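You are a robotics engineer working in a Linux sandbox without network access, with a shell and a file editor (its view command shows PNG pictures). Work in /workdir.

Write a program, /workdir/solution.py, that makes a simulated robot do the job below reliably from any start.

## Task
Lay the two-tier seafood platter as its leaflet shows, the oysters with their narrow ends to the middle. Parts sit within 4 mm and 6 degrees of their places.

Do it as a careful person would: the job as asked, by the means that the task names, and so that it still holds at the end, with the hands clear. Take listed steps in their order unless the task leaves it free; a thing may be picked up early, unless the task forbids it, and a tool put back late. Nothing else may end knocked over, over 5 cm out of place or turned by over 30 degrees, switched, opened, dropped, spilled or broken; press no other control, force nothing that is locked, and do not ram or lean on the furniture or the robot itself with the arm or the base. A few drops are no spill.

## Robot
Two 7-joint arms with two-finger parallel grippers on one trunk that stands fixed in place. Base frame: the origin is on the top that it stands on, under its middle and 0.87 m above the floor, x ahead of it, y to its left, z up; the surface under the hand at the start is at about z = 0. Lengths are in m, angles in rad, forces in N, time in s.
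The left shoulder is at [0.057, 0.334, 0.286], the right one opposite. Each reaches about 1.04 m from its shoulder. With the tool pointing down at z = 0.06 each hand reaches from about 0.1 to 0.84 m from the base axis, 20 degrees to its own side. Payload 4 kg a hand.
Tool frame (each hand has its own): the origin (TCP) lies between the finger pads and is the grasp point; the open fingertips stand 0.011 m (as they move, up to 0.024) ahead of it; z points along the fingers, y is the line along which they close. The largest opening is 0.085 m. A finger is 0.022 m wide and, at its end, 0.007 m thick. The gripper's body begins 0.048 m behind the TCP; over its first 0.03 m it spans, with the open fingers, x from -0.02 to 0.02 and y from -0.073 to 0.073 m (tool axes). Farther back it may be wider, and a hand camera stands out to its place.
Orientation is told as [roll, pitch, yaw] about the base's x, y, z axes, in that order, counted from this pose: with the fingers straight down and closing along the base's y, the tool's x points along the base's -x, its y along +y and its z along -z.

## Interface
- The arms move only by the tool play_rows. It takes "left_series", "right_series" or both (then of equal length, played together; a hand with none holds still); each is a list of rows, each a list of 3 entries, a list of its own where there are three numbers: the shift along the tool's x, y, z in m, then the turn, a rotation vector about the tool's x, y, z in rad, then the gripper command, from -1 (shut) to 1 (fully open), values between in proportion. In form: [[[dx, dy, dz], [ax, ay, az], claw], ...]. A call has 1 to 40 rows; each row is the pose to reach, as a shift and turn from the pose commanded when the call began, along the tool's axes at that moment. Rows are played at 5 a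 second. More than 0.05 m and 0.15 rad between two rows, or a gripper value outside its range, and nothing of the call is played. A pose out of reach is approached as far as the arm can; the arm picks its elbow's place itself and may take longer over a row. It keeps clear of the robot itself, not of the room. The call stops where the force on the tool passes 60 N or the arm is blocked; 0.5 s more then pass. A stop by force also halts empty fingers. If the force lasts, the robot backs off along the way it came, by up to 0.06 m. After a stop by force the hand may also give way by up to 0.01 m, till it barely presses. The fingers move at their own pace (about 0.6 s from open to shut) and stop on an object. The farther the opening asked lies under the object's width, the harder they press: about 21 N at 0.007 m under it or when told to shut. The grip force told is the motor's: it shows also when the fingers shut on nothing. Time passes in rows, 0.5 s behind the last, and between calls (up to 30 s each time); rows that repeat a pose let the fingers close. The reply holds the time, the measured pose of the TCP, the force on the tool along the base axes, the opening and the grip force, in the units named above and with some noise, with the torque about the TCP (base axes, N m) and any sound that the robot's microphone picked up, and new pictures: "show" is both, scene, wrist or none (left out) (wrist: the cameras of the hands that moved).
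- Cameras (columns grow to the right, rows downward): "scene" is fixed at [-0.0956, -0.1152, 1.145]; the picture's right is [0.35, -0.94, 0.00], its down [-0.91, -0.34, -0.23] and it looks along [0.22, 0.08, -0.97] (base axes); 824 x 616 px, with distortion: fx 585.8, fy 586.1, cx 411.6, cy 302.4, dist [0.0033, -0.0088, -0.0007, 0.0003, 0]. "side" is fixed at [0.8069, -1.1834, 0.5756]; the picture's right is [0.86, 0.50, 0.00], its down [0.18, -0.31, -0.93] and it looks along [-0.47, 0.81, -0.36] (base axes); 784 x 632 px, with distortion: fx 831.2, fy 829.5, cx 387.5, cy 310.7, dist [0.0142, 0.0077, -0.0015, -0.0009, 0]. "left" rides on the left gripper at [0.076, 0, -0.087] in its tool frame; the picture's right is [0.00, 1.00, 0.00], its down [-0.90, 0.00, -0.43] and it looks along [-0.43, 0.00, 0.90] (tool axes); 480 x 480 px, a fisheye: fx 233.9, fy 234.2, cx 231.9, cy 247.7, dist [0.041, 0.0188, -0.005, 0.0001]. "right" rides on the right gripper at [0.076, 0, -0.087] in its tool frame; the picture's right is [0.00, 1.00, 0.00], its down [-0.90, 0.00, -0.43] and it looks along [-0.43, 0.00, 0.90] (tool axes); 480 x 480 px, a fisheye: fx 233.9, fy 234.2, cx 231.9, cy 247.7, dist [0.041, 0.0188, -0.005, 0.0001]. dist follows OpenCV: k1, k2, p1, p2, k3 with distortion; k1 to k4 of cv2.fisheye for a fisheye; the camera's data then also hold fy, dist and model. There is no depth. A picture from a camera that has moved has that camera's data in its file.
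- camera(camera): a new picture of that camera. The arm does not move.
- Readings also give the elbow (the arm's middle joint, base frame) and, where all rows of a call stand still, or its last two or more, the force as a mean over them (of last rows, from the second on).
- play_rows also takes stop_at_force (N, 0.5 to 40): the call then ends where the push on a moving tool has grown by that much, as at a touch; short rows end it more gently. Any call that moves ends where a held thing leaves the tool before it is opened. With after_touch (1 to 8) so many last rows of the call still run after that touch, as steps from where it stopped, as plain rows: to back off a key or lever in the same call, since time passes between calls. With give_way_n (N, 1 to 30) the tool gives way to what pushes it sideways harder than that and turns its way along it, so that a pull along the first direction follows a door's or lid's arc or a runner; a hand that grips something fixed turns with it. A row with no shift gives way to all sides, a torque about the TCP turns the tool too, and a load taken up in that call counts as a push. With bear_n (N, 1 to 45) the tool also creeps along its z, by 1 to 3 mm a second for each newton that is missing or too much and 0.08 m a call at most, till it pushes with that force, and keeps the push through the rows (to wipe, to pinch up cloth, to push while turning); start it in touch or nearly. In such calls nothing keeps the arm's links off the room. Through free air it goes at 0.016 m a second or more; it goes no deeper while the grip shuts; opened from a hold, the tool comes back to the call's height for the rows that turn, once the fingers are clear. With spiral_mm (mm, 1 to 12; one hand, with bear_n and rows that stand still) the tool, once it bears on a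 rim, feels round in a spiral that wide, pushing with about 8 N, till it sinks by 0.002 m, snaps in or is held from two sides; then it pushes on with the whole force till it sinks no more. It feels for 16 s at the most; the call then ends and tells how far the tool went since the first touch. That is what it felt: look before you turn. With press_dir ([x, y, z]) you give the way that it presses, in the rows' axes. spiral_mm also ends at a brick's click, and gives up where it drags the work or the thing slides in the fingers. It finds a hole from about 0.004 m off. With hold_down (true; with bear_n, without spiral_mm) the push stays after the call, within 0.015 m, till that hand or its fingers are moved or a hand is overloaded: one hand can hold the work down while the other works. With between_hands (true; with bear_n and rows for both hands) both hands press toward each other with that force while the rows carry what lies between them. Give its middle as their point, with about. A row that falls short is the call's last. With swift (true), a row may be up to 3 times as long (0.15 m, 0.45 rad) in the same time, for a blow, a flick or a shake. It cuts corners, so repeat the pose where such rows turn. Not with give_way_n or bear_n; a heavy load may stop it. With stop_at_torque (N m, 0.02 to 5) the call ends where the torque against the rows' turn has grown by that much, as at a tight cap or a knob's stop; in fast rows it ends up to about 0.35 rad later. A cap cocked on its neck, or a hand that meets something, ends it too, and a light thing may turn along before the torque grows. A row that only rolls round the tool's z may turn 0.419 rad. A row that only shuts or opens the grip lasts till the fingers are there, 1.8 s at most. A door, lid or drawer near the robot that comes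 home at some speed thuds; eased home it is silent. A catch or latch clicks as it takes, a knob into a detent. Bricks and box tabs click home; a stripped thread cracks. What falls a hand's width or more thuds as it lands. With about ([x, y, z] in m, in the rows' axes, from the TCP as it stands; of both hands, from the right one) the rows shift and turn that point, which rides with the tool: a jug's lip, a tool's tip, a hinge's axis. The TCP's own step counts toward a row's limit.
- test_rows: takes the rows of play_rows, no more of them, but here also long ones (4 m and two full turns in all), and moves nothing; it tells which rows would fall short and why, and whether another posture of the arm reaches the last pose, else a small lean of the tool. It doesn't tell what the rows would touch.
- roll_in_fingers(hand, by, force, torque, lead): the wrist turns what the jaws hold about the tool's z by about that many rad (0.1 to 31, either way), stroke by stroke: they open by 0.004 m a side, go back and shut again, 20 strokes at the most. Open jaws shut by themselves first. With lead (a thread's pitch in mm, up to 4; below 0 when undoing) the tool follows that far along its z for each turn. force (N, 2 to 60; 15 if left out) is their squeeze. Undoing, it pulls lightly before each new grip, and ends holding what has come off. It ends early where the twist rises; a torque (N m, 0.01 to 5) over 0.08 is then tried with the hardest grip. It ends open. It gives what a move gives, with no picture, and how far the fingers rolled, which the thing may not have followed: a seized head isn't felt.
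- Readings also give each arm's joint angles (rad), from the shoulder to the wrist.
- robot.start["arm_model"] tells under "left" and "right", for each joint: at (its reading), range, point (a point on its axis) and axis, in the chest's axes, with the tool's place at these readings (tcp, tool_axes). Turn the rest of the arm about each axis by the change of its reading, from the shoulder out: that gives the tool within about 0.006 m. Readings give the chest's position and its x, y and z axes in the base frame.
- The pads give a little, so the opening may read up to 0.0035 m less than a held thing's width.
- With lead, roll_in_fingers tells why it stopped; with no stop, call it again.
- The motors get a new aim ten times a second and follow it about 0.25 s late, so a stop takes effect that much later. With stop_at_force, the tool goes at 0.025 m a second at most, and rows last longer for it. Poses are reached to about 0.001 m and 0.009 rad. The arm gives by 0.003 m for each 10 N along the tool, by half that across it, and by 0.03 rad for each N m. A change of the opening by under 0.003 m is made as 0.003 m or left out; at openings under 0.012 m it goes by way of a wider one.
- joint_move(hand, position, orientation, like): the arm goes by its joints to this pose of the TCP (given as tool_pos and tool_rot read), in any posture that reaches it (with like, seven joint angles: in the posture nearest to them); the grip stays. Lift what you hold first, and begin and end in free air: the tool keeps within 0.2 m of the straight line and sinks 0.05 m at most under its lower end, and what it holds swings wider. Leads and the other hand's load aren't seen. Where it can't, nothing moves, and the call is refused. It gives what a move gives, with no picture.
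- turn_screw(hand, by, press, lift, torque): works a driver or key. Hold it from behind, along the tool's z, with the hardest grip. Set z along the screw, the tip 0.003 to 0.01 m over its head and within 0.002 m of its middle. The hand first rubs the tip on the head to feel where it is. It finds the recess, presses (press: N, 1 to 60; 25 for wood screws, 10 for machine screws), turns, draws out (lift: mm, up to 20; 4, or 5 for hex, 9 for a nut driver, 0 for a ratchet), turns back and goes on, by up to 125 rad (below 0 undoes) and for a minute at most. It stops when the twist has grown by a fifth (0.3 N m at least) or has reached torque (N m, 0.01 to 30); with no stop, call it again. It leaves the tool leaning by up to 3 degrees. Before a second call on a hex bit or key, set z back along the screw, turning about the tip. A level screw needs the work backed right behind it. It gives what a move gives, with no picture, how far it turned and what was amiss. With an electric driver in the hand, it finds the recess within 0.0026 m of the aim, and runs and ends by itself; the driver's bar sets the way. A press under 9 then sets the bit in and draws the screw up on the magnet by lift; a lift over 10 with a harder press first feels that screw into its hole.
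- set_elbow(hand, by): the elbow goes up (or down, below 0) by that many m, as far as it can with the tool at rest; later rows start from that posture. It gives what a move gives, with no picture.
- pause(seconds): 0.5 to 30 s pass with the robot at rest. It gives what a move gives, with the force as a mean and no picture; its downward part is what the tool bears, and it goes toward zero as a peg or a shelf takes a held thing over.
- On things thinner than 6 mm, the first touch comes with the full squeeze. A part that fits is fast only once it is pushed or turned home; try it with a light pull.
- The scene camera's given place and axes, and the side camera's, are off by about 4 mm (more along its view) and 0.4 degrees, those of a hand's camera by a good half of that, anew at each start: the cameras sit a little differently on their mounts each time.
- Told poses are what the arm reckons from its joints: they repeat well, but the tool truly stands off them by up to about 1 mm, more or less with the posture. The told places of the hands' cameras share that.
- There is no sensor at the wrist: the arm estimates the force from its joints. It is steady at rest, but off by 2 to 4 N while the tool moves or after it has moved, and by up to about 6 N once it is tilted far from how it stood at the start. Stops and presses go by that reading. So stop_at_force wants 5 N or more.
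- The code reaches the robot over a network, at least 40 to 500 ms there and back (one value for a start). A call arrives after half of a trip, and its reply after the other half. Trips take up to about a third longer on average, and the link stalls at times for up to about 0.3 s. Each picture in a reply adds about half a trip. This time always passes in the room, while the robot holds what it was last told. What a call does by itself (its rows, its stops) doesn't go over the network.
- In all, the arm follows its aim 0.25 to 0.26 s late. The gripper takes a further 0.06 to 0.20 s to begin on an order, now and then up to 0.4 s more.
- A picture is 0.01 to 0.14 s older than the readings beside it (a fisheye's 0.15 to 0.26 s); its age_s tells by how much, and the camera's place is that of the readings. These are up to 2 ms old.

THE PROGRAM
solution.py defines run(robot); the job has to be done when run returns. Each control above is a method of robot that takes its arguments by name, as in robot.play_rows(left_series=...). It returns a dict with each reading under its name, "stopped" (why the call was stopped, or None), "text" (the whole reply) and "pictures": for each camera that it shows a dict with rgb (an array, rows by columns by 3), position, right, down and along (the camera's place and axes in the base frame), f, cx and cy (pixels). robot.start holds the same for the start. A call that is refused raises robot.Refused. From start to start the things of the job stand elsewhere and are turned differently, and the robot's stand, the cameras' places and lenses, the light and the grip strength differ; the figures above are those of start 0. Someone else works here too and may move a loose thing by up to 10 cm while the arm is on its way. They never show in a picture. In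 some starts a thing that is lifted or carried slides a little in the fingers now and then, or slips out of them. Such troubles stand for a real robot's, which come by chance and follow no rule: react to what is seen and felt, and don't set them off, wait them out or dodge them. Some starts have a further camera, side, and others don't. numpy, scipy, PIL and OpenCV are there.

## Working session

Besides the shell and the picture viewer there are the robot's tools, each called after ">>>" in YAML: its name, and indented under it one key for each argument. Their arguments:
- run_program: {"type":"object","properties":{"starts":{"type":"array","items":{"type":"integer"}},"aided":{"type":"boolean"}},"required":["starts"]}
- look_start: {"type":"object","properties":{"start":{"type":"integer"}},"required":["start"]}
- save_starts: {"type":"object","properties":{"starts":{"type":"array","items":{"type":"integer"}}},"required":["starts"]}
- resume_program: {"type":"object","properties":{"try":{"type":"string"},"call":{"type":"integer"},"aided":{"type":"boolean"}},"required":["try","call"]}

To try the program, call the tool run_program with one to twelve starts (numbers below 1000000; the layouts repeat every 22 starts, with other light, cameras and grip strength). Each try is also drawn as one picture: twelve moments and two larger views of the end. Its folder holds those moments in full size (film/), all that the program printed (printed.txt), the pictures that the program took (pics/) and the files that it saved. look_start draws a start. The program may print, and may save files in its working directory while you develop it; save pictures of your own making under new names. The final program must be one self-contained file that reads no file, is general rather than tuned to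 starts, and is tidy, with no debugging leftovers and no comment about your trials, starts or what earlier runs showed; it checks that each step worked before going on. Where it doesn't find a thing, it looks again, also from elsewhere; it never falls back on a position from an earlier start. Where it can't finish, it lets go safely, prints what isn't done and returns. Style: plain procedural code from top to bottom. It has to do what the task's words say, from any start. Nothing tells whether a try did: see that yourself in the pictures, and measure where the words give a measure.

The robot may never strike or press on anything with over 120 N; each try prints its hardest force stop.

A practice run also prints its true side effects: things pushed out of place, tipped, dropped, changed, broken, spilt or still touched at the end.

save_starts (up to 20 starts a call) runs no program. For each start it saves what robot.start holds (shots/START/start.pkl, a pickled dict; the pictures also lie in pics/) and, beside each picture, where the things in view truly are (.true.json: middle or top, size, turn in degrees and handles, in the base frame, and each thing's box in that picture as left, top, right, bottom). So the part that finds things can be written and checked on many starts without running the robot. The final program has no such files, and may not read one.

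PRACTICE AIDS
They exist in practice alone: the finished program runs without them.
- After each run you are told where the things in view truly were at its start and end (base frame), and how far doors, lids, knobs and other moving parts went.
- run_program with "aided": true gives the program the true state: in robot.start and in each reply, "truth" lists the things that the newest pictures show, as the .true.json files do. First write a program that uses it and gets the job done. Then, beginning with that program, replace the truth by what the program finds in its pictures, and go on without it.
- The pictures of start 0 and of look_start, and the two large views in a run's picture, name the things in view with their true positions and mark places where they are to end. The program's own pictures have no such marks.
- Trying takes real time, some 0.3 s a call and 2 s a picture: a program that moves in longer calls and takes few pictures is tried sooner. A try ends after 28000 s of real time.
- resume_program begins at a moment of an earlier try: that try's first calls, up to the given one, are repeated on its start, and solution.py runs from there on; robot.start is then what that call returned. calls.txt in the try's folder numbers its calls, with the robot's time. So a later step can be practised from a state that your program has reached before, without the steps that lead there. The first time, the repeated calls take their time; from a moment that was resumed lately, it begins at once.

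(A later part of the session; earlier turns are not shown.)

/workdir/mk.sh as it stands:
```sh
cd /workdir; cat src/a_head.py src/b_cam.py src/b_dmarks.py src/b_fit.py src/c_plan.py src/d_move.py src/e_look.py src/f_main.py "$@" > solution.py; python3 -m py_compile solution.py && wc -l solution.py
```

```bash
cd /workdir && cat src/e_look.py src/f_main.py
```

```text
# ----------------------------------------------------------------- looking

SURE, FAIR = 0.58, 0.42


def view_of(job, camera, picture):
    if camera not in HANDS:
        return make_view(picture, np.eye(4))
    told_tool = np.linalg.inv(job.offset[camera]) @ tool_now(job, camera)
    view = make_view(picture, job.mount[camera], told_tool, job.now[camera + "_opening"])
    view.pose = job.offset[camera] @ view.pose
    return view


def look(job, camera):
    return view_of(job, camera, job.robot.camera(camera=camera)["pictures"][camera])


def look_from(job, hand, stances):
    stance = swing_to_any(job, hand, stances)
    job.opening[hand] = 0.085
    arrive(job, hand, [stance_pose(stance)])
    return look(job, hand)


def spot_grid(low, high, step):
    return np.stack(np.meshgrid(np.arange(low[0], high[0], step), np.arange(low[1], high[1], step), 0), -1)[:, :, 0]


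def find_platter(job, views):
    grid = spot_grid((0.15, -0.45), (0.65, 0.45), 0.005)
    found = [fit([view], "platter", spot, flat_limits("platter", 0.02), draws=4000)
             for view in views for spot in candidates(view, "platter", grid)]
    pose, score = max(found, key=lambda entry: entry[1], default=(None, 0))
    if score < 0.68:
        raise Trouble("the platter is not in sight")
    job.platter = make_pose(pose[:3, 3], wrap(yaw_of(pose), np.pi) * UP)


def sight_sockets(job, hand):
    """The pixels of the platter's sockets, from two sides and from two heights."""
    middle = job.platter[:3, 3] + SOCKET_Z * UP
    bearing = np.angle((middle - job.arms[hand].shoulder) @ [1, 1j, 0])
    sightings = []
    for yaw in (bearing - np.pi / 2, bearing + np.pi / 2):
        far = swing_to_any(job, hand, view_stances(middle, 0.28, yaw + np.array([0, 0.2, -0.2]), [0.25]))
        for stance in (far, view_stances(middle, 0.16, [far[3]], [far[4]])[0]):
            arrive(job, hand, [stance_pose(stance)])
            view = look(job, hand)
            find_platter(job, [view])
            for socket in SOCKETS:
                pose, score = fit([view], "socket", job.platter @ make_pose(socket), [0.003, 0.003, 0, 0, 0, 0])
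                if score > 0.5:
                    sightings.append((view, socket, project(view, pose[:3, 3])))
    return sightings


def calibrate(job, hand):
    """Find how a hand's camera sits on its mount, and where that arm reckons the platter to be."""
    sightings = sight_sockets(job, hand)
    spreads = np.repeat([0.05, 0.001, 0.2, 0.0015, 0.003], [2, 1, 1, 3, 3])

    def unpack(shares):
        shift, yaw, mount_shift, mount_turn = np.split(shares * spreads, [3, 4, 7])
        return job.platter @ make_pose(shift, yaw * UP), make_pose(mount_shift, mount_turn)

    def misses(shares):
        platter, mount = unpack(shares)
        errors = []
        for view, socket, pixel in sightings:
            view.pose = view.told @ mount
            errors.extend(project(view, transform(platter, socket)[0]) - pixel)
        return np.r_[errors, 0.4 * shares]

    shares = np.zeros(len(spreads))
    for _ in range(4):
        slopes = np.array([misses(shares + step) - misses(shares) for step in 0.05 * np.eye(len(shares))]) / 0.05
        shares -= np.linalg.lstsq(slopes.T, misses(shares), rcond=None)[0]
    if len(sightings) < 12 or misses(shares).std() > 0.9:
        raise Trouble("the views of the sockets do not agree")
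    return unpack(shares)


def measure_platter(job, views):
    """Find the platter and bring both arms and their cameras into agreement on it."""
    find_platter(job, views)
    reckoned = {}
    for hand in ("left", "right"):
        park(job, other(hand))
        reckoned[hand], job.mount[hand] = calibrate(job, hand)
    mean = sum(reckoned.values()) / 2
    job.platter = make_pose(mean[:3, 3] * [1, 1, 0], yaw_of(mean) * UP)
    if apart(*reckoned.values()) > 0.008:
        raise Trouble("the platter has been moved")
    job.offset = {hand: job.platter @ np.linalg.inv(pose) for hand, pose in reckoned.items()}


def track_platter(job, view):
    """Follow the small shifts of the platter that come with the arm's posture."""
    pose, score = fit([view], "platter", job.platter, flat_limits("platter", 0.005, 0.015))
    if score > 0.55:
        job.platter = pose


def on_floor(job, kind, spots):
    """The spots at the height at which an upright part would stand there."""
    distance = np.linalg.norm(spots[..., :2] - job.platter[:2, 3], axis=-1)
    size = KINDS[kind]
    return at_height(spots, np.select([distance < 0.06, distance < 0.16], [size.laid_z, HOLLOW_Z], size.start_z))


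def locate(job, view, kind, pose, shift, turn):
    """A resting part's pose and score: upright on its floor, unless the view clearly says otherwise."""
    upright = make_pose(on_floor(job, kind, pose[:3, 3]), yaw_of(pose) * UP)
    upright, score = fit([view], kind, upright, flat_limits(kind, shift, turn), draws=2400)
    if score < 0.3:
        return upright, score
    top = upright[:3, 3] + KINDS[kind].height * UP
    sight = make_pose(top, Rotation.align_vectors([view.pose[:3, 3] - top], [UP])[0].as_rotvec())
    leaning, gain = fit([view], kind, upright, [0.005, 0.005, 0.025, 0.5, 0.5, 0.2], sight, draws=2400)
    return (leaning, gain - 0.12) if gain - 0.12 > score else (upright, score)


def missing(job, kind):
    return sum(place[0] == kind for step in LEAFLET for place in step) - sum(part.kind == kind for part in job.parts)


def sightings_in(job, view, around):
    """What looks like a loose part in a view, as (score, kind, pose), best first."""
    middle = job.platter[:3, 3]
    low, high = np.array([-0.05, middle[1] - 0.56, 0]), np.array([0.7, middle[1] + 0.58, 0])
    if around is not None:
        low, high = np.maximum(low, around[:3, 3] - 0.16), np.minimum(high, around[:3, 3] + 0.16)
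    found = []
    for kind in KINDS:
        if missing(job, kind) or any(part.kind == kind and not part.place for part in job.parts):
            grid = on_floor(job, kind, spot_grid(low, high, 0.003 if kind in ("stand", "dish") else 0.005))
            for spot in candidates(view, kind, grid):
                if apart(spot, view.pose) < 1.5 * (view.pose[2, 3] - spot[2, 3]):
                    pose, score = locate(job, view, kind, spot, 0.018 if kind == "oyster" else 0.007, np.pi)
                    found.append((score, kind, pose))
    return sorted(found, key=lambda entry: -entry[0])


def top_of(kind, pose):
    return pose[:3] @ [0, 0, KINDS[kind].height, 1]


def notice(job, view, around=None):
    """Bring the loose parts up to date with a view, and return those that it shows."""
    seen = []
    for score, kind, pose in sightings_in(job, view, around):
        taken = [top_of(part.kind, part.pose) for part in job.parts if part.place or part in seen]
        if any(np.linalg.norm(top - top_of(kind, pose)) < 0.03 for top in taken):
            continue
        unseen = [part for part in job.parts if part.kind == kind and not part.place and part not in seen]
        part = min(unseen, key=lambda known: apart(known.pose, pose), default=None)
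        expected = part is not None and apart(part.pose, pose) < 0.025
        if score < (FAIR if expected else SURE):
            continue
        if not expected and missing(job, kind):
            part = Part(kind, pose)
            job.parts.append(part)
        if part is not None:
            part.pose = pose
            seen.append(part)
    return seen


def survey(job, near=None):
    """Look over the counter, from more and more places, until every part is found."""
    x, y = job.platter[:2, 3]
    posts = [("right", 0.17, -0.15), ("right", 0.2, -0.47), ("right", 0.47, y - 0.33), ("right", x, y),
             ("left", 0.17, 0.12), ("left", 0.42, y + 0.33), ("left", 0.2, y + 0.4), ("left", x, y)]
    if near is None:
        for hand in HANDS:
            park(job, hand)
        for camera in ("scene", *HANDS):
            notice(job, look(job, camera))
    else:
        posts.sort(key=lambda post: np.hypot(*(post[1:] - near[:2, 3])))
        posts.insert(0, (posts[0][0], *near[:2, 3]))
    for hand, x, y in posts:
        if not any(missing(job, kind) for kind in KINDS):
            return
        try:
            park(job, other(hand))
            stances = view_stances([x, y, 0.03], 0.31, np.arange(-3, 3, 0.4), [0.15, 0.3, 0.5])
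            notice(job, look_from(job, hand, stances))
        except Trouble as trouble:
            print(f"No view from there: {trouble}")


def misplacement(job, part, place):
    """How far a part is from its place, as a share of what the task allows."""
    goal = goal_pose(job, place)
    turn = 0 if part.kind == "stand" else turn_between(part.kind, part.pose, goal)
    return max(apart(part.pose, goal) / 0.004, abs(part.pose[2, 3] - goal[2, 3]) / 0.008,
               abs(turn) / np.radians(6), tilt_of(part.pose) / np.radians(9))


# ---------------------------------------------------------------- handling

def holding(job, hand, kind):
    opening, size = job.now[hand + "_opening"], KINDS[kind]
    return size.squeeze + 0.0015 < opening < size.width + 0.008 and job.now[hand + "_gripper_force"] > 3


def approach(job, part, goals):
    """Choose how to carry a part to one of the goals, and bring that hand above it."""
    usual = KINDS[part.kind].hand
    park(job, other(usual))
    plans = plan_upright(job, part, goals, [usual])
    if not plans or plans[0].cost > 3:
        park(job, usual)
        plans = plan_upright(job, part, goals)
    for _ in range(5):
        if not plans:
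            break
        plan = min(plans, key=lambda plan: plan.cost + sum(alike(plan, failed) for failed in job.failed))
        plans = [rest for rest in plans if not alike(rest, plan)]
        job.failed.append(plan)
        swing_to(job, plan.hand, plan.joints)
        if in_reach(job, plan.hand, [stance_pose(plan.pick), *carry_poses(job, part, plan), stance_pose(plan.place)]):
            return plan
    return None


def alike(a, b):
    return a.hand == b.hand and np.abs((np.r_[a.pick, a.place] - np.r_[b.pick, b.place]) * ([9, 9, 9, 1, 2] * 2)).max() < 0.3


def take_hold(job, part, plan):
    """Come down on a part, looking twice on the way, and close the fingers on it."""
    hand, kind, size, planned = plan.hand, part.kind, KINDS[part.kind], part.pose
    set_fingers(job, hand, size.width + 0.016)
    for last in (False, True):
        seen = part in notice(job, look(job, hand), planned)
        if last and not seen:
            job.parts.remove(part)
            raise Trouble(f"the {kind} is no longer there")
        pick = carried_along(plan.pick, kind, planned, part.pose, size.grip_z)
        room = hand_room(pick[None], job.opening[hand], obstacles(job, part))[0]
        if apart(part.pose, planned) > 0.015 or abs(pick[3] - plan.pick[3]) > 0.15 or room <= 0:
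            job.failed.pop()
            raise Trouble(f"things round the {kind} have moved")
        if last:
            arrive(job, hand, [shifted(stance_pose(pick), 0.035 * UP), stance_pose(pick)], 0.005, stop_at_force=10)
        else:
            arrive(job, hand, [shifted(stance_pose(pick), 0.045 * UP)])
    plan.pick = pick
    set_fingers(job, hand, size.squeeze)
    part.pose, score = fit([look(job, hand)], kind, part.pose, flat_limits(kind, 0.005, 0.08))
    if not holding(job, hand, kind) or score < 0.33:
        raise Trouble(f"the grip on the {kind} is not good")


def pose_in_hand(job, view, hand, kind, held):
    """A held part's pose in the tool's frame; it counts as unchanged unless the view says otherwise."""
    tool = tool_now(job, hand)
    pads = tool @ make_pose([0, 0, 0.01])
    play = [0.002, 0.002, 0.002, 0.04, 0.04, 0.07] if kind in ("stand", "dish") else [0.001, 0.001, 0, 0, 0, 0.02]
    pose, score = fit([view], kind, tool @ held, play, pads, draws=1500)
    slid, gain = fit([view], kind, tool @ held, [0.012, 0.003, 0.012, 0.08, 0.6, 0.2], pads, draws=8000)
    return np.linalg.inv(tool) @ (slid if gain > score + 0.06 else pose)


def lower(job, hand, stance):
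    """Lower a held part until it touches; return how far above the stance that was."""
    glide(job, hand, [shifted(stance_pose(stance), -0.012 * UP)], 0.003, stop_at_force=6)
    return tool_now(job, hand)[2, 3] - stance[2]


def carry(job, part, plan, goal):
    """Take the held part over to the goal and set it down there."""
    hand, kind = plan.hand, part.kind
    held = np.linalg.inv(tool_now(job, hand)) @ part.pose
    on_platter = np.linalg.inv(job.platter) @ goal
    hover = (0.03 if kind == "stand" else 0.02) * UP
    way = carry_poses(job, part, plan)
    try:
        arrive(job, hand, way[:1], 0.015)
        if kind in ("stand", "dish"):
            held = pose_in_hand(job, look(job, hand), hand, kind, held)
        arrive(job, hand, [*way[1:], shifted(stance_pose(plan.place), hover)])
        for aside in [0 * UP, *circle(0.003, 0, 6)]:
            view = look(job, hand)
            track_platter(job, view)
            held = pose_in_hand(job, view, hand, kind, held)
            goal = shifted(job.platter @ on_platter, aside)
            place = carried_along(plan.place, kind, stance_pose(plan.place) @ held, goal, 0)
            arrive(job, hand, [shifted(stance_pose(place), hover)])
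            if lower(job, hand, place) < 0.005 or kind not in ("stand", "dish"):
                return
            arrive(job, hand, [shifted(stance_pose(place), hover)])
        raise Trouble(f"the {kind} does not go down into its seat")
    except Trouble:
        if holding(job, hand, kind):
            nearest = np.argmin([apart(pose, tool_now(job, hand)) for pose in way])
            glide(job, hand, way[nearest::-1])
            lower(job, hand, plan.pick)
        raise
    finally:
        part.pose = tool_now(job, hand) @ held


def let_go(job, hand, kind):
    set_fingers(job, hand, max(KINDS[kind].width, job.now[hand + "_opening"] - 0.004) + 0.01)
    glide(job, hand, [shifted(tool_now(job, hand), 0.045 * UP)], 0.012)


def move_part(job, part, plan, goal):
    """Pick a part up, put it down at the goal and see where it has come to rest."""
    try:
        take_hold(job, part, plan)
        carry(job, part, plan, goal)
    finally:
        if job.opening[plan.hand] == KINDS[part.kind].squeeze:
            let_go(job, plan.hand, part.kind)
            view = look(job, plan.hand)
            track_platter(job, view)
            part.pose, score = locate(job, view, part.kind, part.pose, 0.008, 0.02 if part.kind == "stand" else 0.2)
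            if score < FAIR:
                job.parts.remove(part)


def lay_one(job, places):
    """Lay one part in one of the free places of a step."""
    loose = [part for part in job.parts if not part.place and part.kind in [place[0] for place in places]]
    if not loose:
        survey(job)
        return
    loose.sort(key=lambda part: (apart(part.pose, job.platter) > PLATTER_RADIUS,
                                 apart(part.pose, make_pose(job.arms[KINDS[part.kind].hand].shoulder))))
    for part in loose:
        fitting = [place for place in places if place[0] == part.kind]
        fitting = [place for place in fitting if apart(goal_pose(job, place), part.pose) < 0.02] or fitting
        plan = approach(job, part, [goal_pose(job, place) for place in fitting])
        if plan:
            break
    else:
        raise Trouble("no part of this step can be reached")
    place = fitting[plan.goal]
    try:
        move_part(job, part, plan, goal_pose(job, place))
    finally:
        if part not in job.parts:
            survey(job, part.pose)
    job.tries[place] = job.tries.get(place, 0) + 1
    if part not in job.parts or misplacement(job, part, place) > min(0.4 + 0.15 * job.tries[place], 0.95):
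        raise Trouble(f"the {part.kind} is not in its place yet")
    part.place = place
    job.failed.clear()


def free_places(job, step):
    return [place for place in step if place not in [part.place for part in job.parts]]


def lay_platter(job):
    views = [view_of(job, camera, picture) for camera, picture in job.now["pictures"].items()]
    measure_platter(job, views)
    survey(job)
    for step in LEAFLET:
        for _ in range(2 * len(step) + 8):
            try:
                lay_one(job, free_places(job, step))
            except Trouble as trouble:
                print(f"Trying again: {trouble}")
            if not free_places(job, step):
                break
        else:
            raise Trouble("too many attempts at one step")


def run(robot):
    job = SimpleNamespace(robot=robot, now=robot.start, parts=[], platter=None, failed=[], tries={},
                          arms={hand: read_arm(robot.start, hand) for hand in HANDS},
                          opening=dict.fromkeys(HANDS, 0.085), offset=dict.fromkeys(HANDS, np.eye(4)),
                          mount=dict.fromkeys(HANDS, np.eye(4)))
    try:
        lay_platter(job)
    except Trouble as trouble:
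        print(f"Stopping: {trouble}")
    for hand in HANDS:
        park(job, hand)
    left = [place[0] for step in LEAFLET for place in free_places(job, step)]
    print("Not laid: " + ", ".join(left) if left else "The platter is laid.")
```

```bash
cd /workdir && cat dev/trace.py dev/all.py dev/tl.py
```

```text
# ---- development tracing
import pickle, sys, builtins, traceback, time
_LOG=[]; _OUT=open('out.txt','w'); _J=[None]
np.set_printoptions(precision=3,suppress=True,linewidth=200)
def _p(*a): builtins.print('%6.1f'%(_J[0].now['t'] if _J[0] else 0),*a,file=_OUT,flush=True)
def print(*a): _p('PRINT',*a); builtins.print(*[str(x)[:90] for x in a])
def _s(P): return f"({P[0,3]*1000:.1f},{P[1,3]*1000:.1f},{P[2,3]*1000:.1f} y{np.degrees(yaw_of(P)):.1f} t{np.degrees(tilt_of(P)):.1f})"
def _wrap(name,show):
    f=globals()[name]
    def g(*a,**k):
        if hasattr(a[0],'robot'): _J[0]=a[0]
        r=f(*a,**k); t=show(r,*a)
        if t: _p(name,t)
        return r
    globals()[name]=g
def _pic(r,job,cam,p):
    p=dict(p); p['rgb']=cv2.imencode('.png',p['rgb'])[1]
    tag=[f.name for f in traceback.extract_stack() if f.name not in('g','_pic','look','look_from','<listcomp>','<lambda>')][-1]
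    p.update(cam=cam,tag=tag,pose=r.pose,platter=job.platter,parts=[(q.kind,q.pose,q.place) for q in job.parts],read={k:v for k,v in job.now.items() if k not in('pictures','text','truth','arm_model')},truth=job.now.get('truth'))
    _LOG.append(p); return f'#{len(_LOG)-1} {cam} {tag}'
_wrap('view_of',_pic)
_wrap('calibrate',lambda r,job,h:f'{h} {_s(r[0])} mount {r[1][:3,3]*1000}')
_wrap('sightings_in',lambda r,*a:' '.join(f'{e[1]}:{e[0]:.2f}{_s(e[2])}' for e in r if e[0]>0.4))
_wrap('approach',lambda r,job,part,*a:f'{part.kind} {_s(part.pose)} '+(f'{r.hand} pick {r.pick} place {r.place} cost {r.cost:.1f}' if r else 'NONE'))
_wrap('in_reach',lambda r,*a:None if r else 'OUT OF REACH')
_wrap('holding',lambda r,job,h,k:f"{r} {job.now[h+'_opening']} {job.now[h+'_gripper_force']}")
_wrap('pose_in_hand',lambda r,job,v,h,k,held:f"shift {(r[:3,3]-held[:3,3])*1000} turn {np.degrees(Rotation.from_matrix(r[:3,:3]@held[:3,:3].T).as_rotvec())} score {agreement(v,k,(tool_now(job,h)@r)[None])}")
_wrap('lower',lambda r,job,h,*a:f"{r*1000:.1f} {job.now[h+'_wrist_force']}")
_wrap('track_platter',lambda r,job,v:f"{_s(job.platter)} {agreement(v,'platter',job.platter[None])}")
_wrap('misplacement',lambda r,job,part,place:f"{r:.2f} {place} {_s(part.pose)}")
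_wrap('glide',lambda r,*a:r and 'grown' not in r and r)
_run=run
def run(robot):
    t0=time.process_time()
    try: _run(robot)
    except Exception: _p(traceback.format_exc()); raise
    finally: _p('cpu',time.process_time()-t0); pickle.dump(_LOG,open('log.pkl','wb'))
import sys,glob
for f in sorted(glob.glob('/workdir/src/*.py'))+['/workdir/dev/tl.py']: exec(compile(open(f).read(),f,'exec'))
import pickle, json, glob, time
NAMES={'lemon half':'lemon','sauce pot':'pot','oyster':'oyster','ring stand':'stand','ice dish':'dish','sea urchin':'urchin','ice platter':'platter'}
def true_pose(t):
    yaw=np.radians(t['yaw']+(90 if t['name']=='ice platter' else 0))
    return make_pose([t['centre'][0],t['centre'][1],t['foot_top_z'][0] if t['tilt']<1 else t['centre'][2]-t['size'][2]/2],yaw*UP)
def load_start(i):
    s=pickle.load(open(f'/workdir/shots/{i}/start.pkl','rb')); T={}
    for f in glob.glob(f'/workdir/shots/{i}/pics/*.true.json'):
        for t in json.load(open(f))['things']: T[(t['name'],tuple(t['centre']))]=t
    return s,list(T.values())
np.set_printoptions(precision=3,suppress=True,linewidth=200)
def load_log(d):
    L=pickle.load(open(f'/workdir/runs/{d}/log.pkl','rb'))
    for p in L: p['rgb']=cv2.imdecode(p['rgb'],1)
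    return L
def truth_near(p,kind=None,near=None):
    kind=kind or p['kind']; near=p['near'] if near is None else near
    t=min((t for t in p['truth'] if NAMES[t['name']]==kind),key=lambda t:np.linalg.norm(true_pose(t)[:3,3]-near[:3,3]))
    return true_pose(t)
def patch(view,pose,z,hx,hy,res,img=None):
    a=-np.arange(-hx,hx,res)-res/2; b=-np.arange(-hy,hy,res)-res/2
    X=np.stack(np.broadcast_arrays(a[:,None],b[None,:],z),-1)
    uv=project(view,X@pose[:3,:3].T+pose[:3,3]).astype(np.float32)
    return cv2.remap(view.rgb if img is None else img,uv,None,cv2.INTER_CUBIC)
def sheet(ims,n,name='a'):
    ims=[np.clip(i,0,255).astype(np.uint8) for i in ims]
    ims=[np.dstack([i]*3) if i.ndim==2 else i for i in ims]
    ims+=[ims[0]*0]*(-len(ims)%n)
    cv2.imwrite(f'/workdir/tmp/{name}.png',np.vstack([np.hstack(ims[k:k+n]) for k in range(0,len(ims),n)])[:,:,::-1])
RUNS=['007_start0','007_start9','008_start5','008_start10','008_start11','008_start18']

def vw(p,corr=None):
    if p['cam'] in HANDS:
        return make_view(p,np.eye(4) if corr is None else corr[p['cam']],tool_now(SimpleNamespace(now=p['read']),p['cam']),p['read'][p['cam']+'_opening'])
    return make_view(p,np.eye(4))
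def err(P,T,folds=1):
    return np.r_[(P[:3,3]-T[:3,3])*1000,np.degrees(wrap(yaw_of(P)-yaw_of(T),2*np.pi/folds)),np.degrees(tilt_of(P))]
_C={}
def cv(d,p):
    """calibrated view, moved so that the platter is where the truth says"""
    if not _C: _C.update(pickle.load(open('/workdir/tmp/corr.pkl','rb')))
    v=vw(p,_C[d][0])
    if p['cam'] in HANDS:
        P=_C[d][1]; mean=(P['left'][:3,3]+P['right'][:3,3])/2*[1,1,0]
        v.pose=shifted(v.pose,mean-P[p['cam']][:3,3])
    return v
def overlay(v,kind,P,scale=2,im=None,col=(255,0,0)):
    if im is None: im=cv2.resize((255*(v.rgb/255)**0.8).astype(np.uint8),None,fx=scale,fy=scale,interpolation=cv2.INTER_CUBIC)
    eyes=transform(np.linalg.inv(P[None]),v.pose[None,:3,3])
    for f,w,line in marks(kind,eyes):
        if v.features[f].ndim==3:
            px=project(v,transform(P[None],line))[0]; px=(px[1:]+px[:-1])/2
            for q,ww in zip(px,np.broadcast_to(w,(1,len(px)))[0]):
                if ww: cv2.circle(im,tuple(((q+.5)*scale-.5).round().astype(int).tolist()),1,col,-1)
    return im
def tcentre(p,kind,near):
    t=min((t for t in p['truth'] if NAMES[t['name']]==kind),key=lambda t:np.linalg.norm(true_pose(t)[:3,3]-near[:3,3]))
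    return t
```

```bash
cd /workdir && sh mk.sh dev/trace.py
```

```text
1210 solution.py
```

>>> run_program:
  starts: [0,1,3]

```text
start 0: the program ran to its end; ended at 731 s after 313 calls; force stops 0; side effects: none; picture: runs/009_start0/film.png
truly, at the start (base frame, m): ice platter middle [0.358, 0.047, 0.017], turned -92.0 degrees; ring stand middle [0.262, -0.195, 0.05], turned -85.0 degrees; ice dish middle [0.437, -0.224, 0.017], turned -92.0 degrees; sauce pot middle [0.397, -0.358, 0.016], turned 111.0 degrees; oyster middle [0.224, 0.446, 0.014], turned 0.0 degrees; oyster middle [0.224, 0.374, 0.014], turned 5.0 degrees; oyster middle [0.224, 0.302, 0.014], turned -5.0 degrees; lemon half middle [0.171, -0.345, 0.014], turned 131.0 degrees; sauce pot middle [0.279, -0.349, 0.016], turned 179.0 degrees; oyster middle [0.328, 0.446, 0.014], turned 0.0 degrees; oyster middle [0.328, 0.374, 0.014], turned 5.0 degrees; oyster middle [0.328, 0.302, 0.014], turned -5.0 degrees; lemon half middle [0.148, -0.445, 0.014], turned 84.0 degrees; sea urchin middle [0.421, 0.446, 0.018], turned -90.0 degrees; sea urchin middle [0.421, 0.374, 0.018], turned -90.0 degrees; sea urchin middle [0.42, 0.302, 0.018], turned -90.0 degrees
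truly, at the end (base frame, m): ice platter middle [0.358, 0.047, 0.017], turned -92.0 degrees; ring stand middle [0.358, 0.046, 0.066], turned -92.0 degrees; ice dish middle [0.359, 0.046, 0.123], turned -96.0 degrees; sauce pot middle [0.362, 0.159, 0.032], turned 109.0 degrees; oyster middle [0.25, 0.016, 0.026], turned -164.0 degrees; oyster middle [0.421, -0.046, 0.026], turned -56.0 degrees; oyster middle [0.463, 0.009, 0.026], turned -20.0 degrees; lemon half middle [0.427, 0.135, 0.03], turned 129.0 degrees; sauce pot middle [0.356, -0.065, 0.032], turned 177.0 degrees; oyster middle [0.294, 0.14, 0.026], turned 124.0 degrees; oyster middle [0.468, 0.079, 0.026], turned 16.0 degrees; oyster middle [0.252, 0.086, 0.026], turned 159.0 degrees; lemon half middle [0.29, -0.043, 0.03], turned 172.0 degrees; sea urchin middle [0.317, 0.048, 0.138], turned -92.0 degrees; sea urchin middle [0.38, 0.083, 0.138], turned -92.0 degrees; sea urchin middle [0.378, 0.01, 0.138], turned -94.0 degrees
Trying again: things round the oyster have moved
The platter is laid.

start 1: the program ran to its end; ended at 1521 s after 725 calls; force stops 0; side effects: none; picture: runs/009_start1/film.png
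truly, at the start (base frame, m): ice platter middle [0.378, 0.067, 0.017], turned -90.0 degrees; ring stand middle [0.13, -0.089, 0.05], turned -152.0 degrees; ice dish middle [0.529, -0.307, 0.017], turned -83.0 degrees; sauce pot middle [0.494, -0.172, 0.016], turned 96.0 degrees; oyster middle [0.334, 0.468, 0.014], turned 1.0 degrees; oyster middle [0.336, 0.396, 0.014], turned 6.0 degrees; oyster middle [0.338, 0.324, 0.014], turned -4.0 degrees; lemon half middle [0.284, -0.294, 0.014], turned -58.0 degrees; sauce pot middle [0.293, -0.186, 0.016], turned 36.0 degrees; oyster middle [0.438, 0.47, 0.014], turned 1.0 degrees; oyster middle [0.44, 0.399, 0.014], turned 6.0 degrees; oyster middle [0.442, 0.326, 0.014], turned -4.0 degrees; lemon half middle [0.102, -0.213, 0.014], turned -50.0 degrees; sea urchin middle [0.531, 0.473, 0.018], turned -89.0 degrees; sea urchin middle [0.533, 0.401, 0.018], turned -89.0 degrees; sea urchin middle [0.534, 0.329, 0.018], turned -89.0 degrees
truly, at the end (base frame, m): ice platter middle [0.378, 0.067, 0.017], turned -90.0 degrees; ring stand middle [0.377, 0.067, 0.066], turned 180.0 degrees; ice dish middle [0.551, -0.071, 0.026], turned -86.0 degrees; sauce pot middle [0.379, 0.178, 0.032], turned 94.0 degrees; oyster middle [0.486, 0.1, 0.026], turned 17.0 degrees; oyster middle [0.271, 0.102, 0.026], turned 161.0 degrees; oyster middle [0.485, 0.031, 0.026], turned -19.0 degrees; lemon half middle [0.444, 0.157, 0.03], turned -58.0 degrees; sauce pot middle [0.376, -0.046, 0.032], turned 35.0 degrees; oyster middle [0.311, 0.159, 0.026], turned 125.0 degrees; oyster middle [0.487, 0.009, 0.055], turned 8.0 degrees; oyster middle [0.27, 0.032, 0.026], turned -163.0 degrees; lemon half middle [0.312, -0.024, 0.03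], turned -49.0 degrees; sea urchin middle [0.323, 0.061, 0.035], turned 129.0 degrees; sea urchin middle [0.238, 0.07, 0.048], turned 152.0 degrees; sea urchin middle [0.274, 0.09, 0.05], turned -157.0 degrees
Trying again: the oyster is not in its place yet
Trying again: things round the oyster have moved
Trying again: things round the oyster have moved
Trying again: things round the oyster have moved
Trying again: things round the oyster have moved
Trying again: things round the oyster have moved
Trying again: things round the oyster have moved
Trying again: things round the oyster have moved
Trying again: things round the oyster have moved
Trying again: things round the oyster have moved
Trying again: things round the oyster have moved
Trying again: things round the oyster have moved
Trying again: the urchin is not in its place yet
Trying again: the right hand fell short
Trying again: the urchin is no longer there
Trying again: the urchin is not in its place yet
Trying again: the urchin is not in its place yet
Stopping: too many attempts at one step
Not laid: urchin

start 3: the program ran to its end; ended at 786 s after 337 calls; force stops 0; side effects: none; picture: runs/009_start3/film.png
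truly, at the start (base frame, m): ice platter middle [0.323, -0.158, 0.017], turned -89.0 degrees; ring stand middle [0.275, -0.4, 0.05], turned -90.0 degrees; ice dish middle [0.467, -0.441, 0.017], turned -96.0 degrees; sauce pot middle [0.178, -0.581, 0.016], turned 80.0 degrees; oyster middle [0.233, 0.224, 0.014], turned 2.0 degrees; oyster middle [0.235, 0.152, 0.014], turned 7.0 degrees; oyster middle [0.237, 0.08, 0.014], turned -3.0 degrees; lemon half middle [0.106, -0.442, 0.014], turned -19.0 degrees; sauce pot middle [0.283, -0.55, 0.016], turned 111.0 degrees; oyster middle [0.336, 0.227, 0.014], turned 2.0 degrees; oyster middle [0.339, 0.155, 0.014], turned 7.0 degrees; oyster middle [0.341, 0.083, 0.014], turned -3.0 degrees; lemon half middle [0.4, -0.584, 0.014], turned -123.0 degrees; sea urchin middle [0.429, 0.23, 0.018], turned -88.0 degrees; sea urchin middle [0.431, 0.158, 0.018], turned -88.0 degrees; sea urchin middle [0.433, 0.086, 0.018], turned -88.0 degrees
truly, at the end (base frame, m): ice platter middle [0.323, -0.158, 0.017], turned -89.0 degrees; ring stand middle [0.323, -0.159, 0.066], turned -88.0 degrees; ice dish middle [0.323, -0.159, 0.123], turned -93.0 degrees; sauce pot middle [0.321, -0.046, 0.032], turned 81.0 degrees; oyster middle [0.429, -0.12, 0.026], turned 19.0 degrees; oyster middle [0.431, -0.19, 0.026], turned -17.0 degrees; oyster middle [0.252, -0.068, 0.026], turned 127.0 degrees; lemon half middle [0.383, -0.071, 0.03], turned -10.0 degrees; sauce pot middle [0.326, -0.27, 0.032], turned 112.0 degrees; oyster middle [0.214, -0.125, 0.026], turned 163.0 degrees; oyster middle [0.391, -0.248, 0.026], turned -53.0 degrees; oyster middle [0.216, -0.195, 0.026], turned -161.0 degrees; lemon half middle [0.257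, -0.249, 0.03], turned -76.0 degrees; sea urchin middle [0.344, -0.195, 0.138], turned -92.0 degrees; sea urchin middle [0.344, -0.121, 0.138], turned -88.0 degrees; sea urchin middle [0.279, -0.158, 0.138], turned -89.0 degrees
Trying again: the grip on the lemon is not good
The platter is laid.
```

```bash
cd /workdir && ls runs/009_start1 runs/009_start1/pics | head -30; cat runs/009_start1/printed.txt | head -5; head -c 600 runs/009_start1/calls.txt; du -sh runs/*; df -h . | tail -1; tail -1 runs/009_start*/out.txt
```

```text
runs/009_start1:
calls.txt
film
film.png
log.pkl
out.txt
pics
printed.txt
solution.py

runs/009_start1/pics:
000_left.json
000_left.png
000_right.json
000_right.png
000_scene.json
000_scene.png
000_side.json
000_side.png
005_left.json
005_left.png
008_left.json
008_left.png
013_left.json
013_left.png
016_left.json
016_left.png
022_right.json
022_right.png
025_right.json
Trying again: the oyster is not in its place yet
Trying again: things round the oyster have moved
Trying again: things round the oyster have moved
Trying again: things round the oyster have moved
Trying again: things round the oyster have moved
1 5.4 s joint_move
2 8.2 s joint_move
3 10.1 s play_rows
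4 10.2 s camera
5 13.3 s play_rows
6 13.5 s camera
7 16.4 s play_rows
8 28.1 s joint_move
9 29.9 s play_rows
10 30.1 s camera
11 33.2 s play_rows
12 33.3 s camera
13 36.2 s play_rows
14 38.7 s joint_move
15 41.8 s joint_move
16 43.6 s play_rows
17 43.8 s camera
18 46.7 s play_rows
19 46.9 s camera
20 49.7 s play_rows
21 59.9 s joint_move
22 61.8 s play_rows
23 61.9 s camera
24 65.0 s play_rows
25 65.2 s camera
26 68.1 s play_rows
27 78.6 s joint_move
28 78.7 s camera
29 83.2 s camera
30 85.8 s camera
31 92.3 s joint_move
32 92.4 s test_r2.2M	runs/003_start10
30M	runs/004_start9
58M	runs/005_start11
13M	runs/006_start11
13M	runs/006_start18
79M	runs/007_start0
75M	runs/007_start9
69M	runs/008_start10
71M	runs/008_start11
73M	runs/008_start18
73M	runs/008_start5
76M	runs/009_start0
146M	runs/009_start1
70M	runs/009_start3
/dev/vda        252G  2.6G   79G   4% /tail: option used in invalid context -- 1
```

View /workdir/runs/009_start1/film.png

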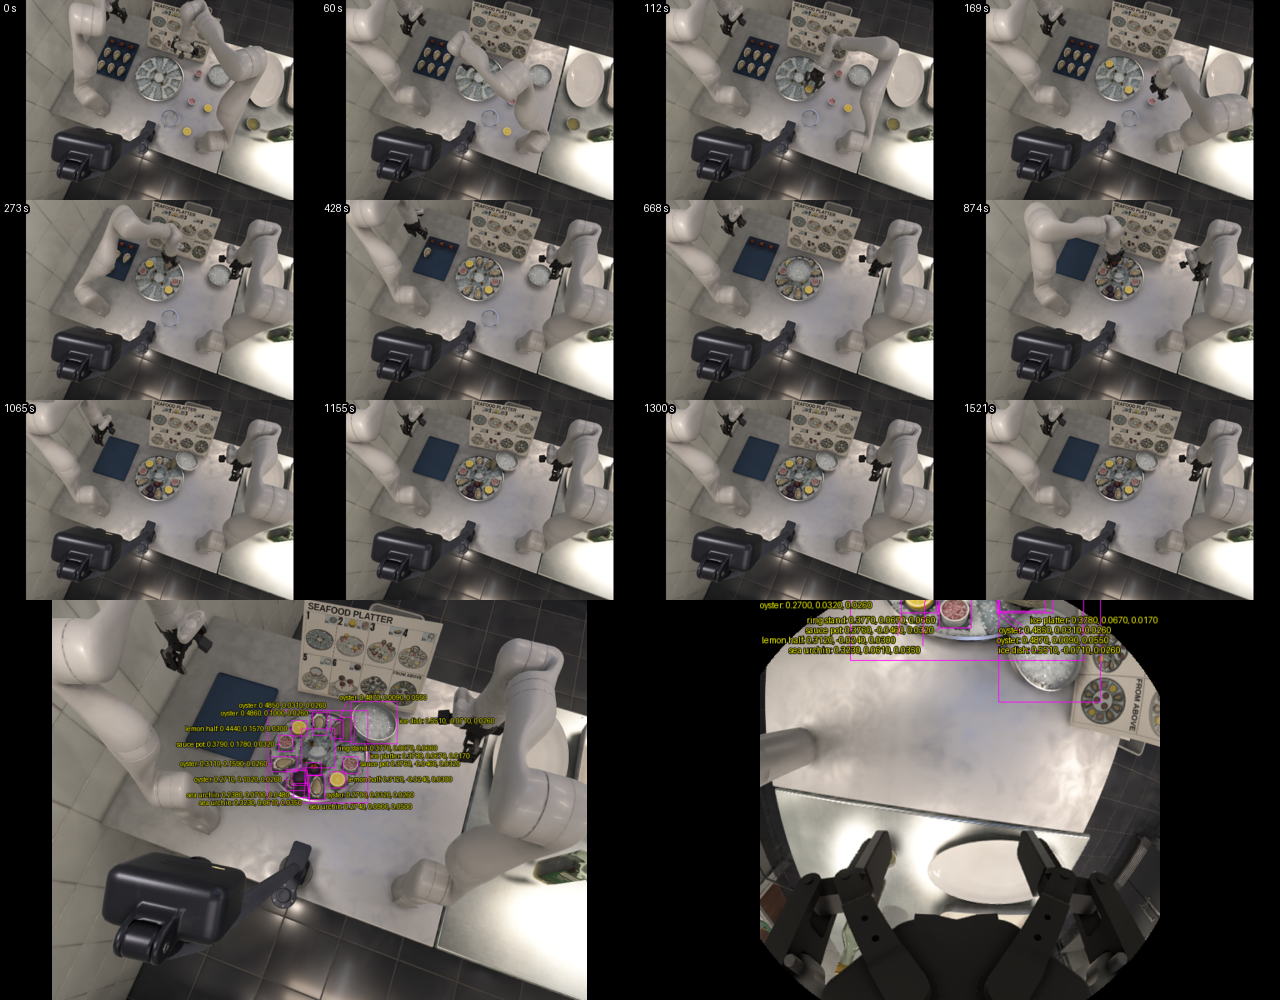

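```bash
cd /workdir && for d in runs/009*; do tail -n1 $d/out.txt; done; grep -v "track_platter\|view_of" runs/009_start1/out.txt | cut -c1-260 | awk '$1<470' | sed -n '1,130p'
```

```text
 730.5 cpu 51.139148352
1521.3 cpu 104.650813752
 786.1 cpu 67.766205741
  33.2 calibrate left (377.6,67.7,-0.0 y-0.3 t0.0) mount [-0.686 -0.318 -0.13 ]
  65.0 calibrate right (376.7,64.6,-1.1 y-0.5 t0.0) mount [-1.316  2.271 -2.172]
  78.6 sightings_in pot:1.16(502.7,-177.7,0.0 y0.0 t0.0) pot:1.07(299.8,-192.1,0.0 y0.0 t0.0) urchin:1.03(541.9,325.4,4.0 y-15.3 t0.0) urchin:1.02(540.2,397.6,4.0 y-15.8 t0.0) urchin:1.00(538.6,469.8,4.0 y-16.7 t0.0) dish:0.88(535.7,-312.6,0.0 y0.0 t0.0) lemon
  78.6 sightings_in pot:1.18(292.5,-186.7,0.0 y0.0 t0.0) pot:1.13(494.0,-171.9,0.0 y0.0 t0.0) dish:1.00(528.2,-306.8,0.0 y0.0 t0.0) lemon:0.86(284.7,-294.5,0.0 y0.0 t0.0) lemon:0.76(103.5,-213.8,0.0 y0.0 t0.0)
  78.6 sightings_in urchin:1.01(533.1,399.9,4.0 y-15.2 t0.0) urchin:1.01(534.7,327.8,4.0 y-15.9 t0.0) urchin:1.01(531.9,471.8,4.0 y-15.1 t0.0) oyster:0.87(441.6,325.9,4.0 y-3.6 t0.0) oyster:0.82(439.9,397.8,4.0 y6.2 t0.0) oyster:0.80(337.8,323.4,4.0 y-3.1 t0.0
  92.3 approach lemon (103.5,-213.8,0.0 y0.0 t0.0) right pick [ 0.113 -0.216  0.034  6.021  0.89 ] place [ 0.32  -0.027  0.05   6.014  0.89 ] cost 2.5
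  93.9 sightings_in lemon:1.01(102.5,-214.0,0.0 y0.0 t0.0)
  97.2 sightings_in lemon:1.11(102.4,-213.7,0.0 y0.0 t0.0) stand:0.76(129.9,-88.7,0.0 y27.9 t0.0)
 104.1 holding True 0.0476 11.0
 111.9 pose_in_hand shift [ 0.435  0.433 -0.   ] turn [-0.   -0.   -0.09] score [0.8]
 117.1 glide stopped in row 11 (right hand): the force on the tool changed by as much as was asked; the commanded pose now lies on the row's line, as far along as the tool got
 117.1 lower 0.5 [0.1, -0.4, 3.3]
 121.2 misplacement 0.29 ('lemon', 234, 0.112) (311.8,-24.3,16.0 y-0.5 t0.0)
 127.1 approach lemon (284.7,-294.5,0.0 y0.0 t0.0) right pick [ 0.286 -0.295  0.035  6.021  0.14 ] place [0.445 0.156 0.051 6.014 0.14 ] cost 0.5
 128.8 sightings_in pot:1.11(293.3,-186.6,0.0 y0.0 t0.0) lemon:0.95(284.9,-294.8,0.0 y0.0 t0.0)
 132.2 sightings_in lemon:1.09(284.9,-294.7,0.0 y0.0 t0.0) pot:1.06(293.3,-186.2,0.0 y0.0 t0.0)
 138.2 holding True 0.0473 10.3
 146.3 pose_in_hand shift [-0.067 -0.35   0.   ] turn [-0.    -0.    -0.381] score [0.894]
 151.5 glide stopped in row 11 (right hand): the force on the tool changed by as much as was asked; the commanded pose now lies on the row's line, as far along as the tool got
 151.5 lower -0.1 [0.0, -0.3, 1.2]
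 155.4 misplacement 0.08 ('lemon', 54, 0.112) (443.9,156.7,16.0 y0.4 t0.0)
 168.5 approach pot (293.3,-186.2,0.0 y0.0 t0.0) right pick [ 0.293 -0.186  0.033  2.356  0.   ] place [ 0.377 -0.046  0.049  2.348  0.   ] cost 0.0
 170.2 sightings_in pot:1.09(292.5,-185.8,0.0 y0.0 t0.0)
 173.6 sightings_in pot:1.09(292.9,-186.2,0.0 y0.0 t0.0)
 179.6 holding True 0.0469 13.7
 185.4 pose_in_hand shift [0.03  0.098 0.   ] turn [ 0.    -0.    -0.521] score [0.866]
 190.5 glide stopped in row 10 (right hand): the force on the tool changed by as much as was asked; the commanded pose now lies on the row's line, as far along as the tool got
 190.5 lower -0.0 [-0.8, 0.3, 0.9]
 194.4 misplacement 0.16 ('pot', 270, 0.112) (376.3,-46.2,16.0 y0.4 t0.0)
 200.9 approach pot (494.0,-171.9,0.0 y0.0 t0.0) right pick [ 0.494 -0.172  0.033  2.88   0.   ] place [0.378 0.178 0.049 2.871 0.   ] cost 0.0
 202.5 sightings_in pot:1.10(493.4,-171.4,0.0 y0.0 t0.0) dish:0.87(529.1,-306.3,0.0 y0.0 t0.0)
 206.2 sightings_in pot:1.00(493.7,-171.2,0.0 y0.0 t0.0) dish:0.75(529.1,-306.7,0.0 y0.0 t0.0)
 212.3 holding True 0.0476 14.1
 219.5 pose_in_hand shift [-0.324  0.104 -0.   ] turn [0.    0.    0.003] score [0.876]
 224.8 glide stopped in row 11 (right hand): the force on the tool changed by as much as was asked; the commanded pose now lies on the row's line, as far along as the tool got
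 224.8 lower -0.1 [-2.3, -0.8, 0.2]
 228.9 misplacement 0.20 ('pot', 90, 0.112) (378.1,178.5,16.0 y-1.0 t0.0)
 247.9 approach oyster (337.8,323.4,4.0 y-3.1 t0.0) left pick [0.344 0.323 0.035 3.087 0.   ] place [0.489 0.03  0.047 2.825 0.   ] cost 0.4
 249.6 sightings_in oyster:0.93(439.8,398.7,4.0 y6.5 t0.0) oyster:0.92(441.3,326.6,4.0 y-3.7 t0.0) oyster:0.88(438.2,470.7,4.0 y1.3 t0.0) oyster:0.87(337.5,324.4,4.0 y-3.9 t0.0) oyster:0.86(334.2,468.6,4.0 y0.8 t0.0) oyster:0.82(335.9,396.5,4.0 y6.3 t0.0)
 253.5 sightings_in oyster:0.99(439.9,398.7,4.0 y6.4 t0.0) oyster:0.99(441.5,326.4,4.0 y-3.9 t0.0) oyster:0.91(337.1,324.2,4.0 y-3.7 t0.0) oyster:0.91(438.3,471.2,4.0 y1.0 t0.0) oyster:0.87(333.8,469.0,4.0 y1.0 t0.0) oyster:0.71(335.6,397.0,4.0 y4.8 t0.0)
 260.4 holding True 0.0479 13.2
 267.4 pose_in_hand shift [-0.606 -0.211 -0.   ] turn [-0.    -0.    -0.216] score [0.943]
 272.7 glide stopped in row 11 (left hand): the force on the tool changed by as much as was asked; the commanded pose now lies on the row's line, as far along as the tool got
 272.7 lower 0.0 [-1.1, 0.6, 1.4]
 276.6 misplacement 0.22 ('oyster', 342, 0.112) (483.8,31.3,16.0 y-17.9 t0.0)
 282.6 approach oyster (335.6,397.0,4.0 y4.8 t0.0) left pick [0.342 0.397 0.035 3.226 0.   ] place [ 0.266  0.104  0.047 -0.327  0.   ] cost 1.0
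 284.2 sightings_in oyster:0.96(441.7,326.4,4.0 y-3.5 t0.0) oyster:0.94(438.5,470.6,4.0 y1.1 t0.0) oyster:0.91(440.0,398.5,4.0 y6.3 t0.0) oyster:0.87(334.4,468.4,4.0 y1.3 t0.0) oyster:0.87(336.2,396.3,4.0 y7.0 t0.0)
 287.9 sightings_in oyster:1.00(440.1,398.4,4.0 y6.3 t0.0) oyster:0.99(438.5,470.7,4.0 y1.2 t0.0) oyster:0.94(334.1,468.6,4.0 y0.8 t0.0) oyster:0.87(441.8,326.0,4.0 y-3.7 t0.0) oyster:0.85(335.7,396.1,4.0 y6.3 t0.0)
 294.3 holding True 0.0479 13.5
 304.4 pose_in_hand shift [ 0.929  2.426 -0.947] turn [ 0.666 -0.288 -0.306] score [0.868]
 309.4 glide stopped in row 10 (left hand): the force on the tool changed by as much as was asked; the commanded pose now lies on the row's line, as far along as the tool got
 309.4 lower 1.0 [0.6, 0.1, 0.9]
 313.3 misplacement 0.19 ('oyster', 162, 0.112) (271.5,103.0,16.0 y161.0 t0.0)
 322.1 approach oyster (334.1,468.6,4.0 y0.8 t0.0) left pick [0.34  0.469 0.035 3.156 0.   ] place [0.49  0.102 0.047 3.445 0.   ] cost 0.8
 323.7 sightings_in oyster:0.94(440.1,398.6,4.0 y6.2 t0.0) oyster:0.90(438.5,470.6,4.0 y1.7 t0.0) oyster:0.89(334.3,468.2,4.0 y0.5 t0.0) oyster:0.81(441.8,326.5,4.0 y-3.6 t0.0)
 327.3 sightings_in oyster:0.95(438.6,470.5,4.0 y0.9 t0.0) oyster:0.89(440.2,398.1,4.0 y6.3 t0.0) oyster:0.87(334.1,468.3,4.0 y1.4 t0.0) oyster:0.78(441.8,325.4,4.0 y-3.7 t0.0)
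 333.5 holding True 0.0479 13.8
 340.8 pose_in_hand shift [ 0.268  0.211 -0.   ] turn [-0.    -0.    -0.107] score [0.915]
 345.9 glide stopped in row 10 (left hand): the force on the tool changed by as much as was asked; the commanded pose now lies on the row's line, as far along as the tool got
 345.9 lower -0.4 [-1.0, -0.1, 1.7]
 349.8 misplacement 0.18 ('oyster', 18, 0.112) (484.6,99.8,16.0 y17.1 t0.0)
 355.9 approach oyster (441.8,325.4,4.0 y-3.7 t0.0) left pick [0.448 0.325 0.035 3.077 0.   ] place [0.265 0.031 0.047 0.307 0.   ] cost 1.3
 357.5 sightings_in urchin:1.02(534.5,328.3,4.0 y-15.3 t0.0) urchin:0.97(532.8,400.4,4.0 y-15.9 t0.0) urchin:0.95(531.1,472.4,4.0 y-15.6 t0.0) oyster:0.89(441.1,326.5,4.0 y-3.2 t0.0) oyster:0.83(438.1,470.7,4.0 y1.2 t0.0) oyster:0.79(439.6,398.3,4.0 y6.4 t0.0)
 361.4 sightings_in urchin:1.03(534.4,328.0,4.0 y-16.0 t0.0) urchin:0.99(532.8,400.1,4.0 y-16.3 t0.0) urchin:0.96(531.2,472.3,4.0 y-16.8 t0.0) oyster:0.94(440.9,326.1,4.0 y-3.4 t0.0) oyster:0.86(437.8,470.5,4.0 y0.5 t0.0) oyster:0.66(439.5,399.3,4.0 y2.8 t0.0)
 367.9 holding True 0.0479 13.6
 377.1 pose_in_hand shift [ 0.163  1.958 -0.624] turn [ 1.315 -0.511  0.004] score [0.888]
 382.2 glide stopped in row 10 (left hand): the force on the tool changed by as much as was asked; the commanded pose now lies on the row's line, as far along as the tool got
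 382.2 lower 0.7 [-1.0, 0.7, 0.7]
 386.1 misplacement 0.10 ('oyster', 198, 0.112) (269.9,32.4,16.0 y-162.7 t0.0)
 393.8 approach oyster (439.5,399.3,4.0 y2.8 t0.0) left pick [0.446 0.4   0.035 3.191 0.   ] place [ 0.446 -0.03   0.047  2.193  0.   ] cost 1.6
 395.4 sightings_in urchin:1.01(534.7,328.1,4.0 y-15.1 t0.0) urchin:1.01(533.2,400.2,4.0 y-15.8 t0.0) urchin:0.98(531.5,472.2,4.0 y-15.5 t0.0) oyster:0.88(440.1,398.4,4.0 y5.6 t0.0) oyster:0.83(438.5,470.4,4.0 y1.3 t0.0)
 398.9 sightings_in urchin:1.05(533.0,400.2,4.0 y-16.3 t0.0) urchin:0.99(531.5,472.2,4.0 y-16.5 t0.0) urchin:0.98(534.6,327.9,4.0 y-15.7 t0.0) oyster:0.88(438.4,470.7,4.0 y-0.0 t0.0) oyster:0.87(439.7,398.3,4.0 y6.4 t0.0)
 405.3 holding True 0.0479 13.4
 412.8 pose_in_hand shift [ 0.67   0.332 -1.018] turn [ 0.951  3.915 -0.488] score [1.028]
 417.9 glide stopped in row 10 (left hand): the force on the tool changed by as much as was asked; the commanded pose now lies on the row's line, as far along as the tool got
 417.9 lower 1.9 [-1.2, 0.7, 1.7]
 421.8 misplacement 0.20 ('oyster', 306, 0.112) (442.0,-24.2,16.0 y-55.2 t0.0)
 428.1 approach oyster (438.4,470.7,4.0 y-0.0 t0.0) left pick [0.444 0.471 0.035 3.141 0.   ] place [0.309 0.162 0.047 5.332 0.   ] cost 1.3
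 429.7 sightings_in urchin:1.01(533.4,400.4,4.0 y-15.3 t0.0) urchin:0.99(534.8,328.1,4.0 y-15.1 t0.0) urchin:0.97(531.8,472.4,4.0 y-15.9 t0.0) oyster:0.83(439.0,470.4,4.0 y1.3 t0.0)
 433.1 sightings_in urchin:1.03(531.7,472.3,4.0 y-16.2 t0.0) urchin:0.99(533.2,400.1,4.0 y-16.2 t0.0) urchin:0.95(534.8,327.2,4.0 y-15.2 t0.0) oyster:0.86(438.3,470.4,4.0 y1.3 t0.0)
 439.2 holding True 0.0479 13.9
 447.1 pose_in_hand shift [-0.367  0.768  3.454] turn [ 3.022 -0.532  1.736] score [0.62]
 452.4 glide stopped in row 11 (left hand): the force on the tool changed by as much as was asked; the commanded pose now lies on the row's line, as far along as the tool got
 452.4 lower -3.7 [-0.2, -0.1, 2.6]
 456.3 misplacement 0.71 ('oyster', 126, 0.112) (312.8,160.3,16.0 y127.5 t0.0)
 456.3 PRINT Trying again: the oyster is not in its place yet
 468.6 approach oyster (312.8,160.3,16.0 y127.5 t0.0) left pick [0.309 0.165 0.047 2.225 0.   ] place [0.309 0.162 0.047 2.19  0.   ] cost 1.9
```

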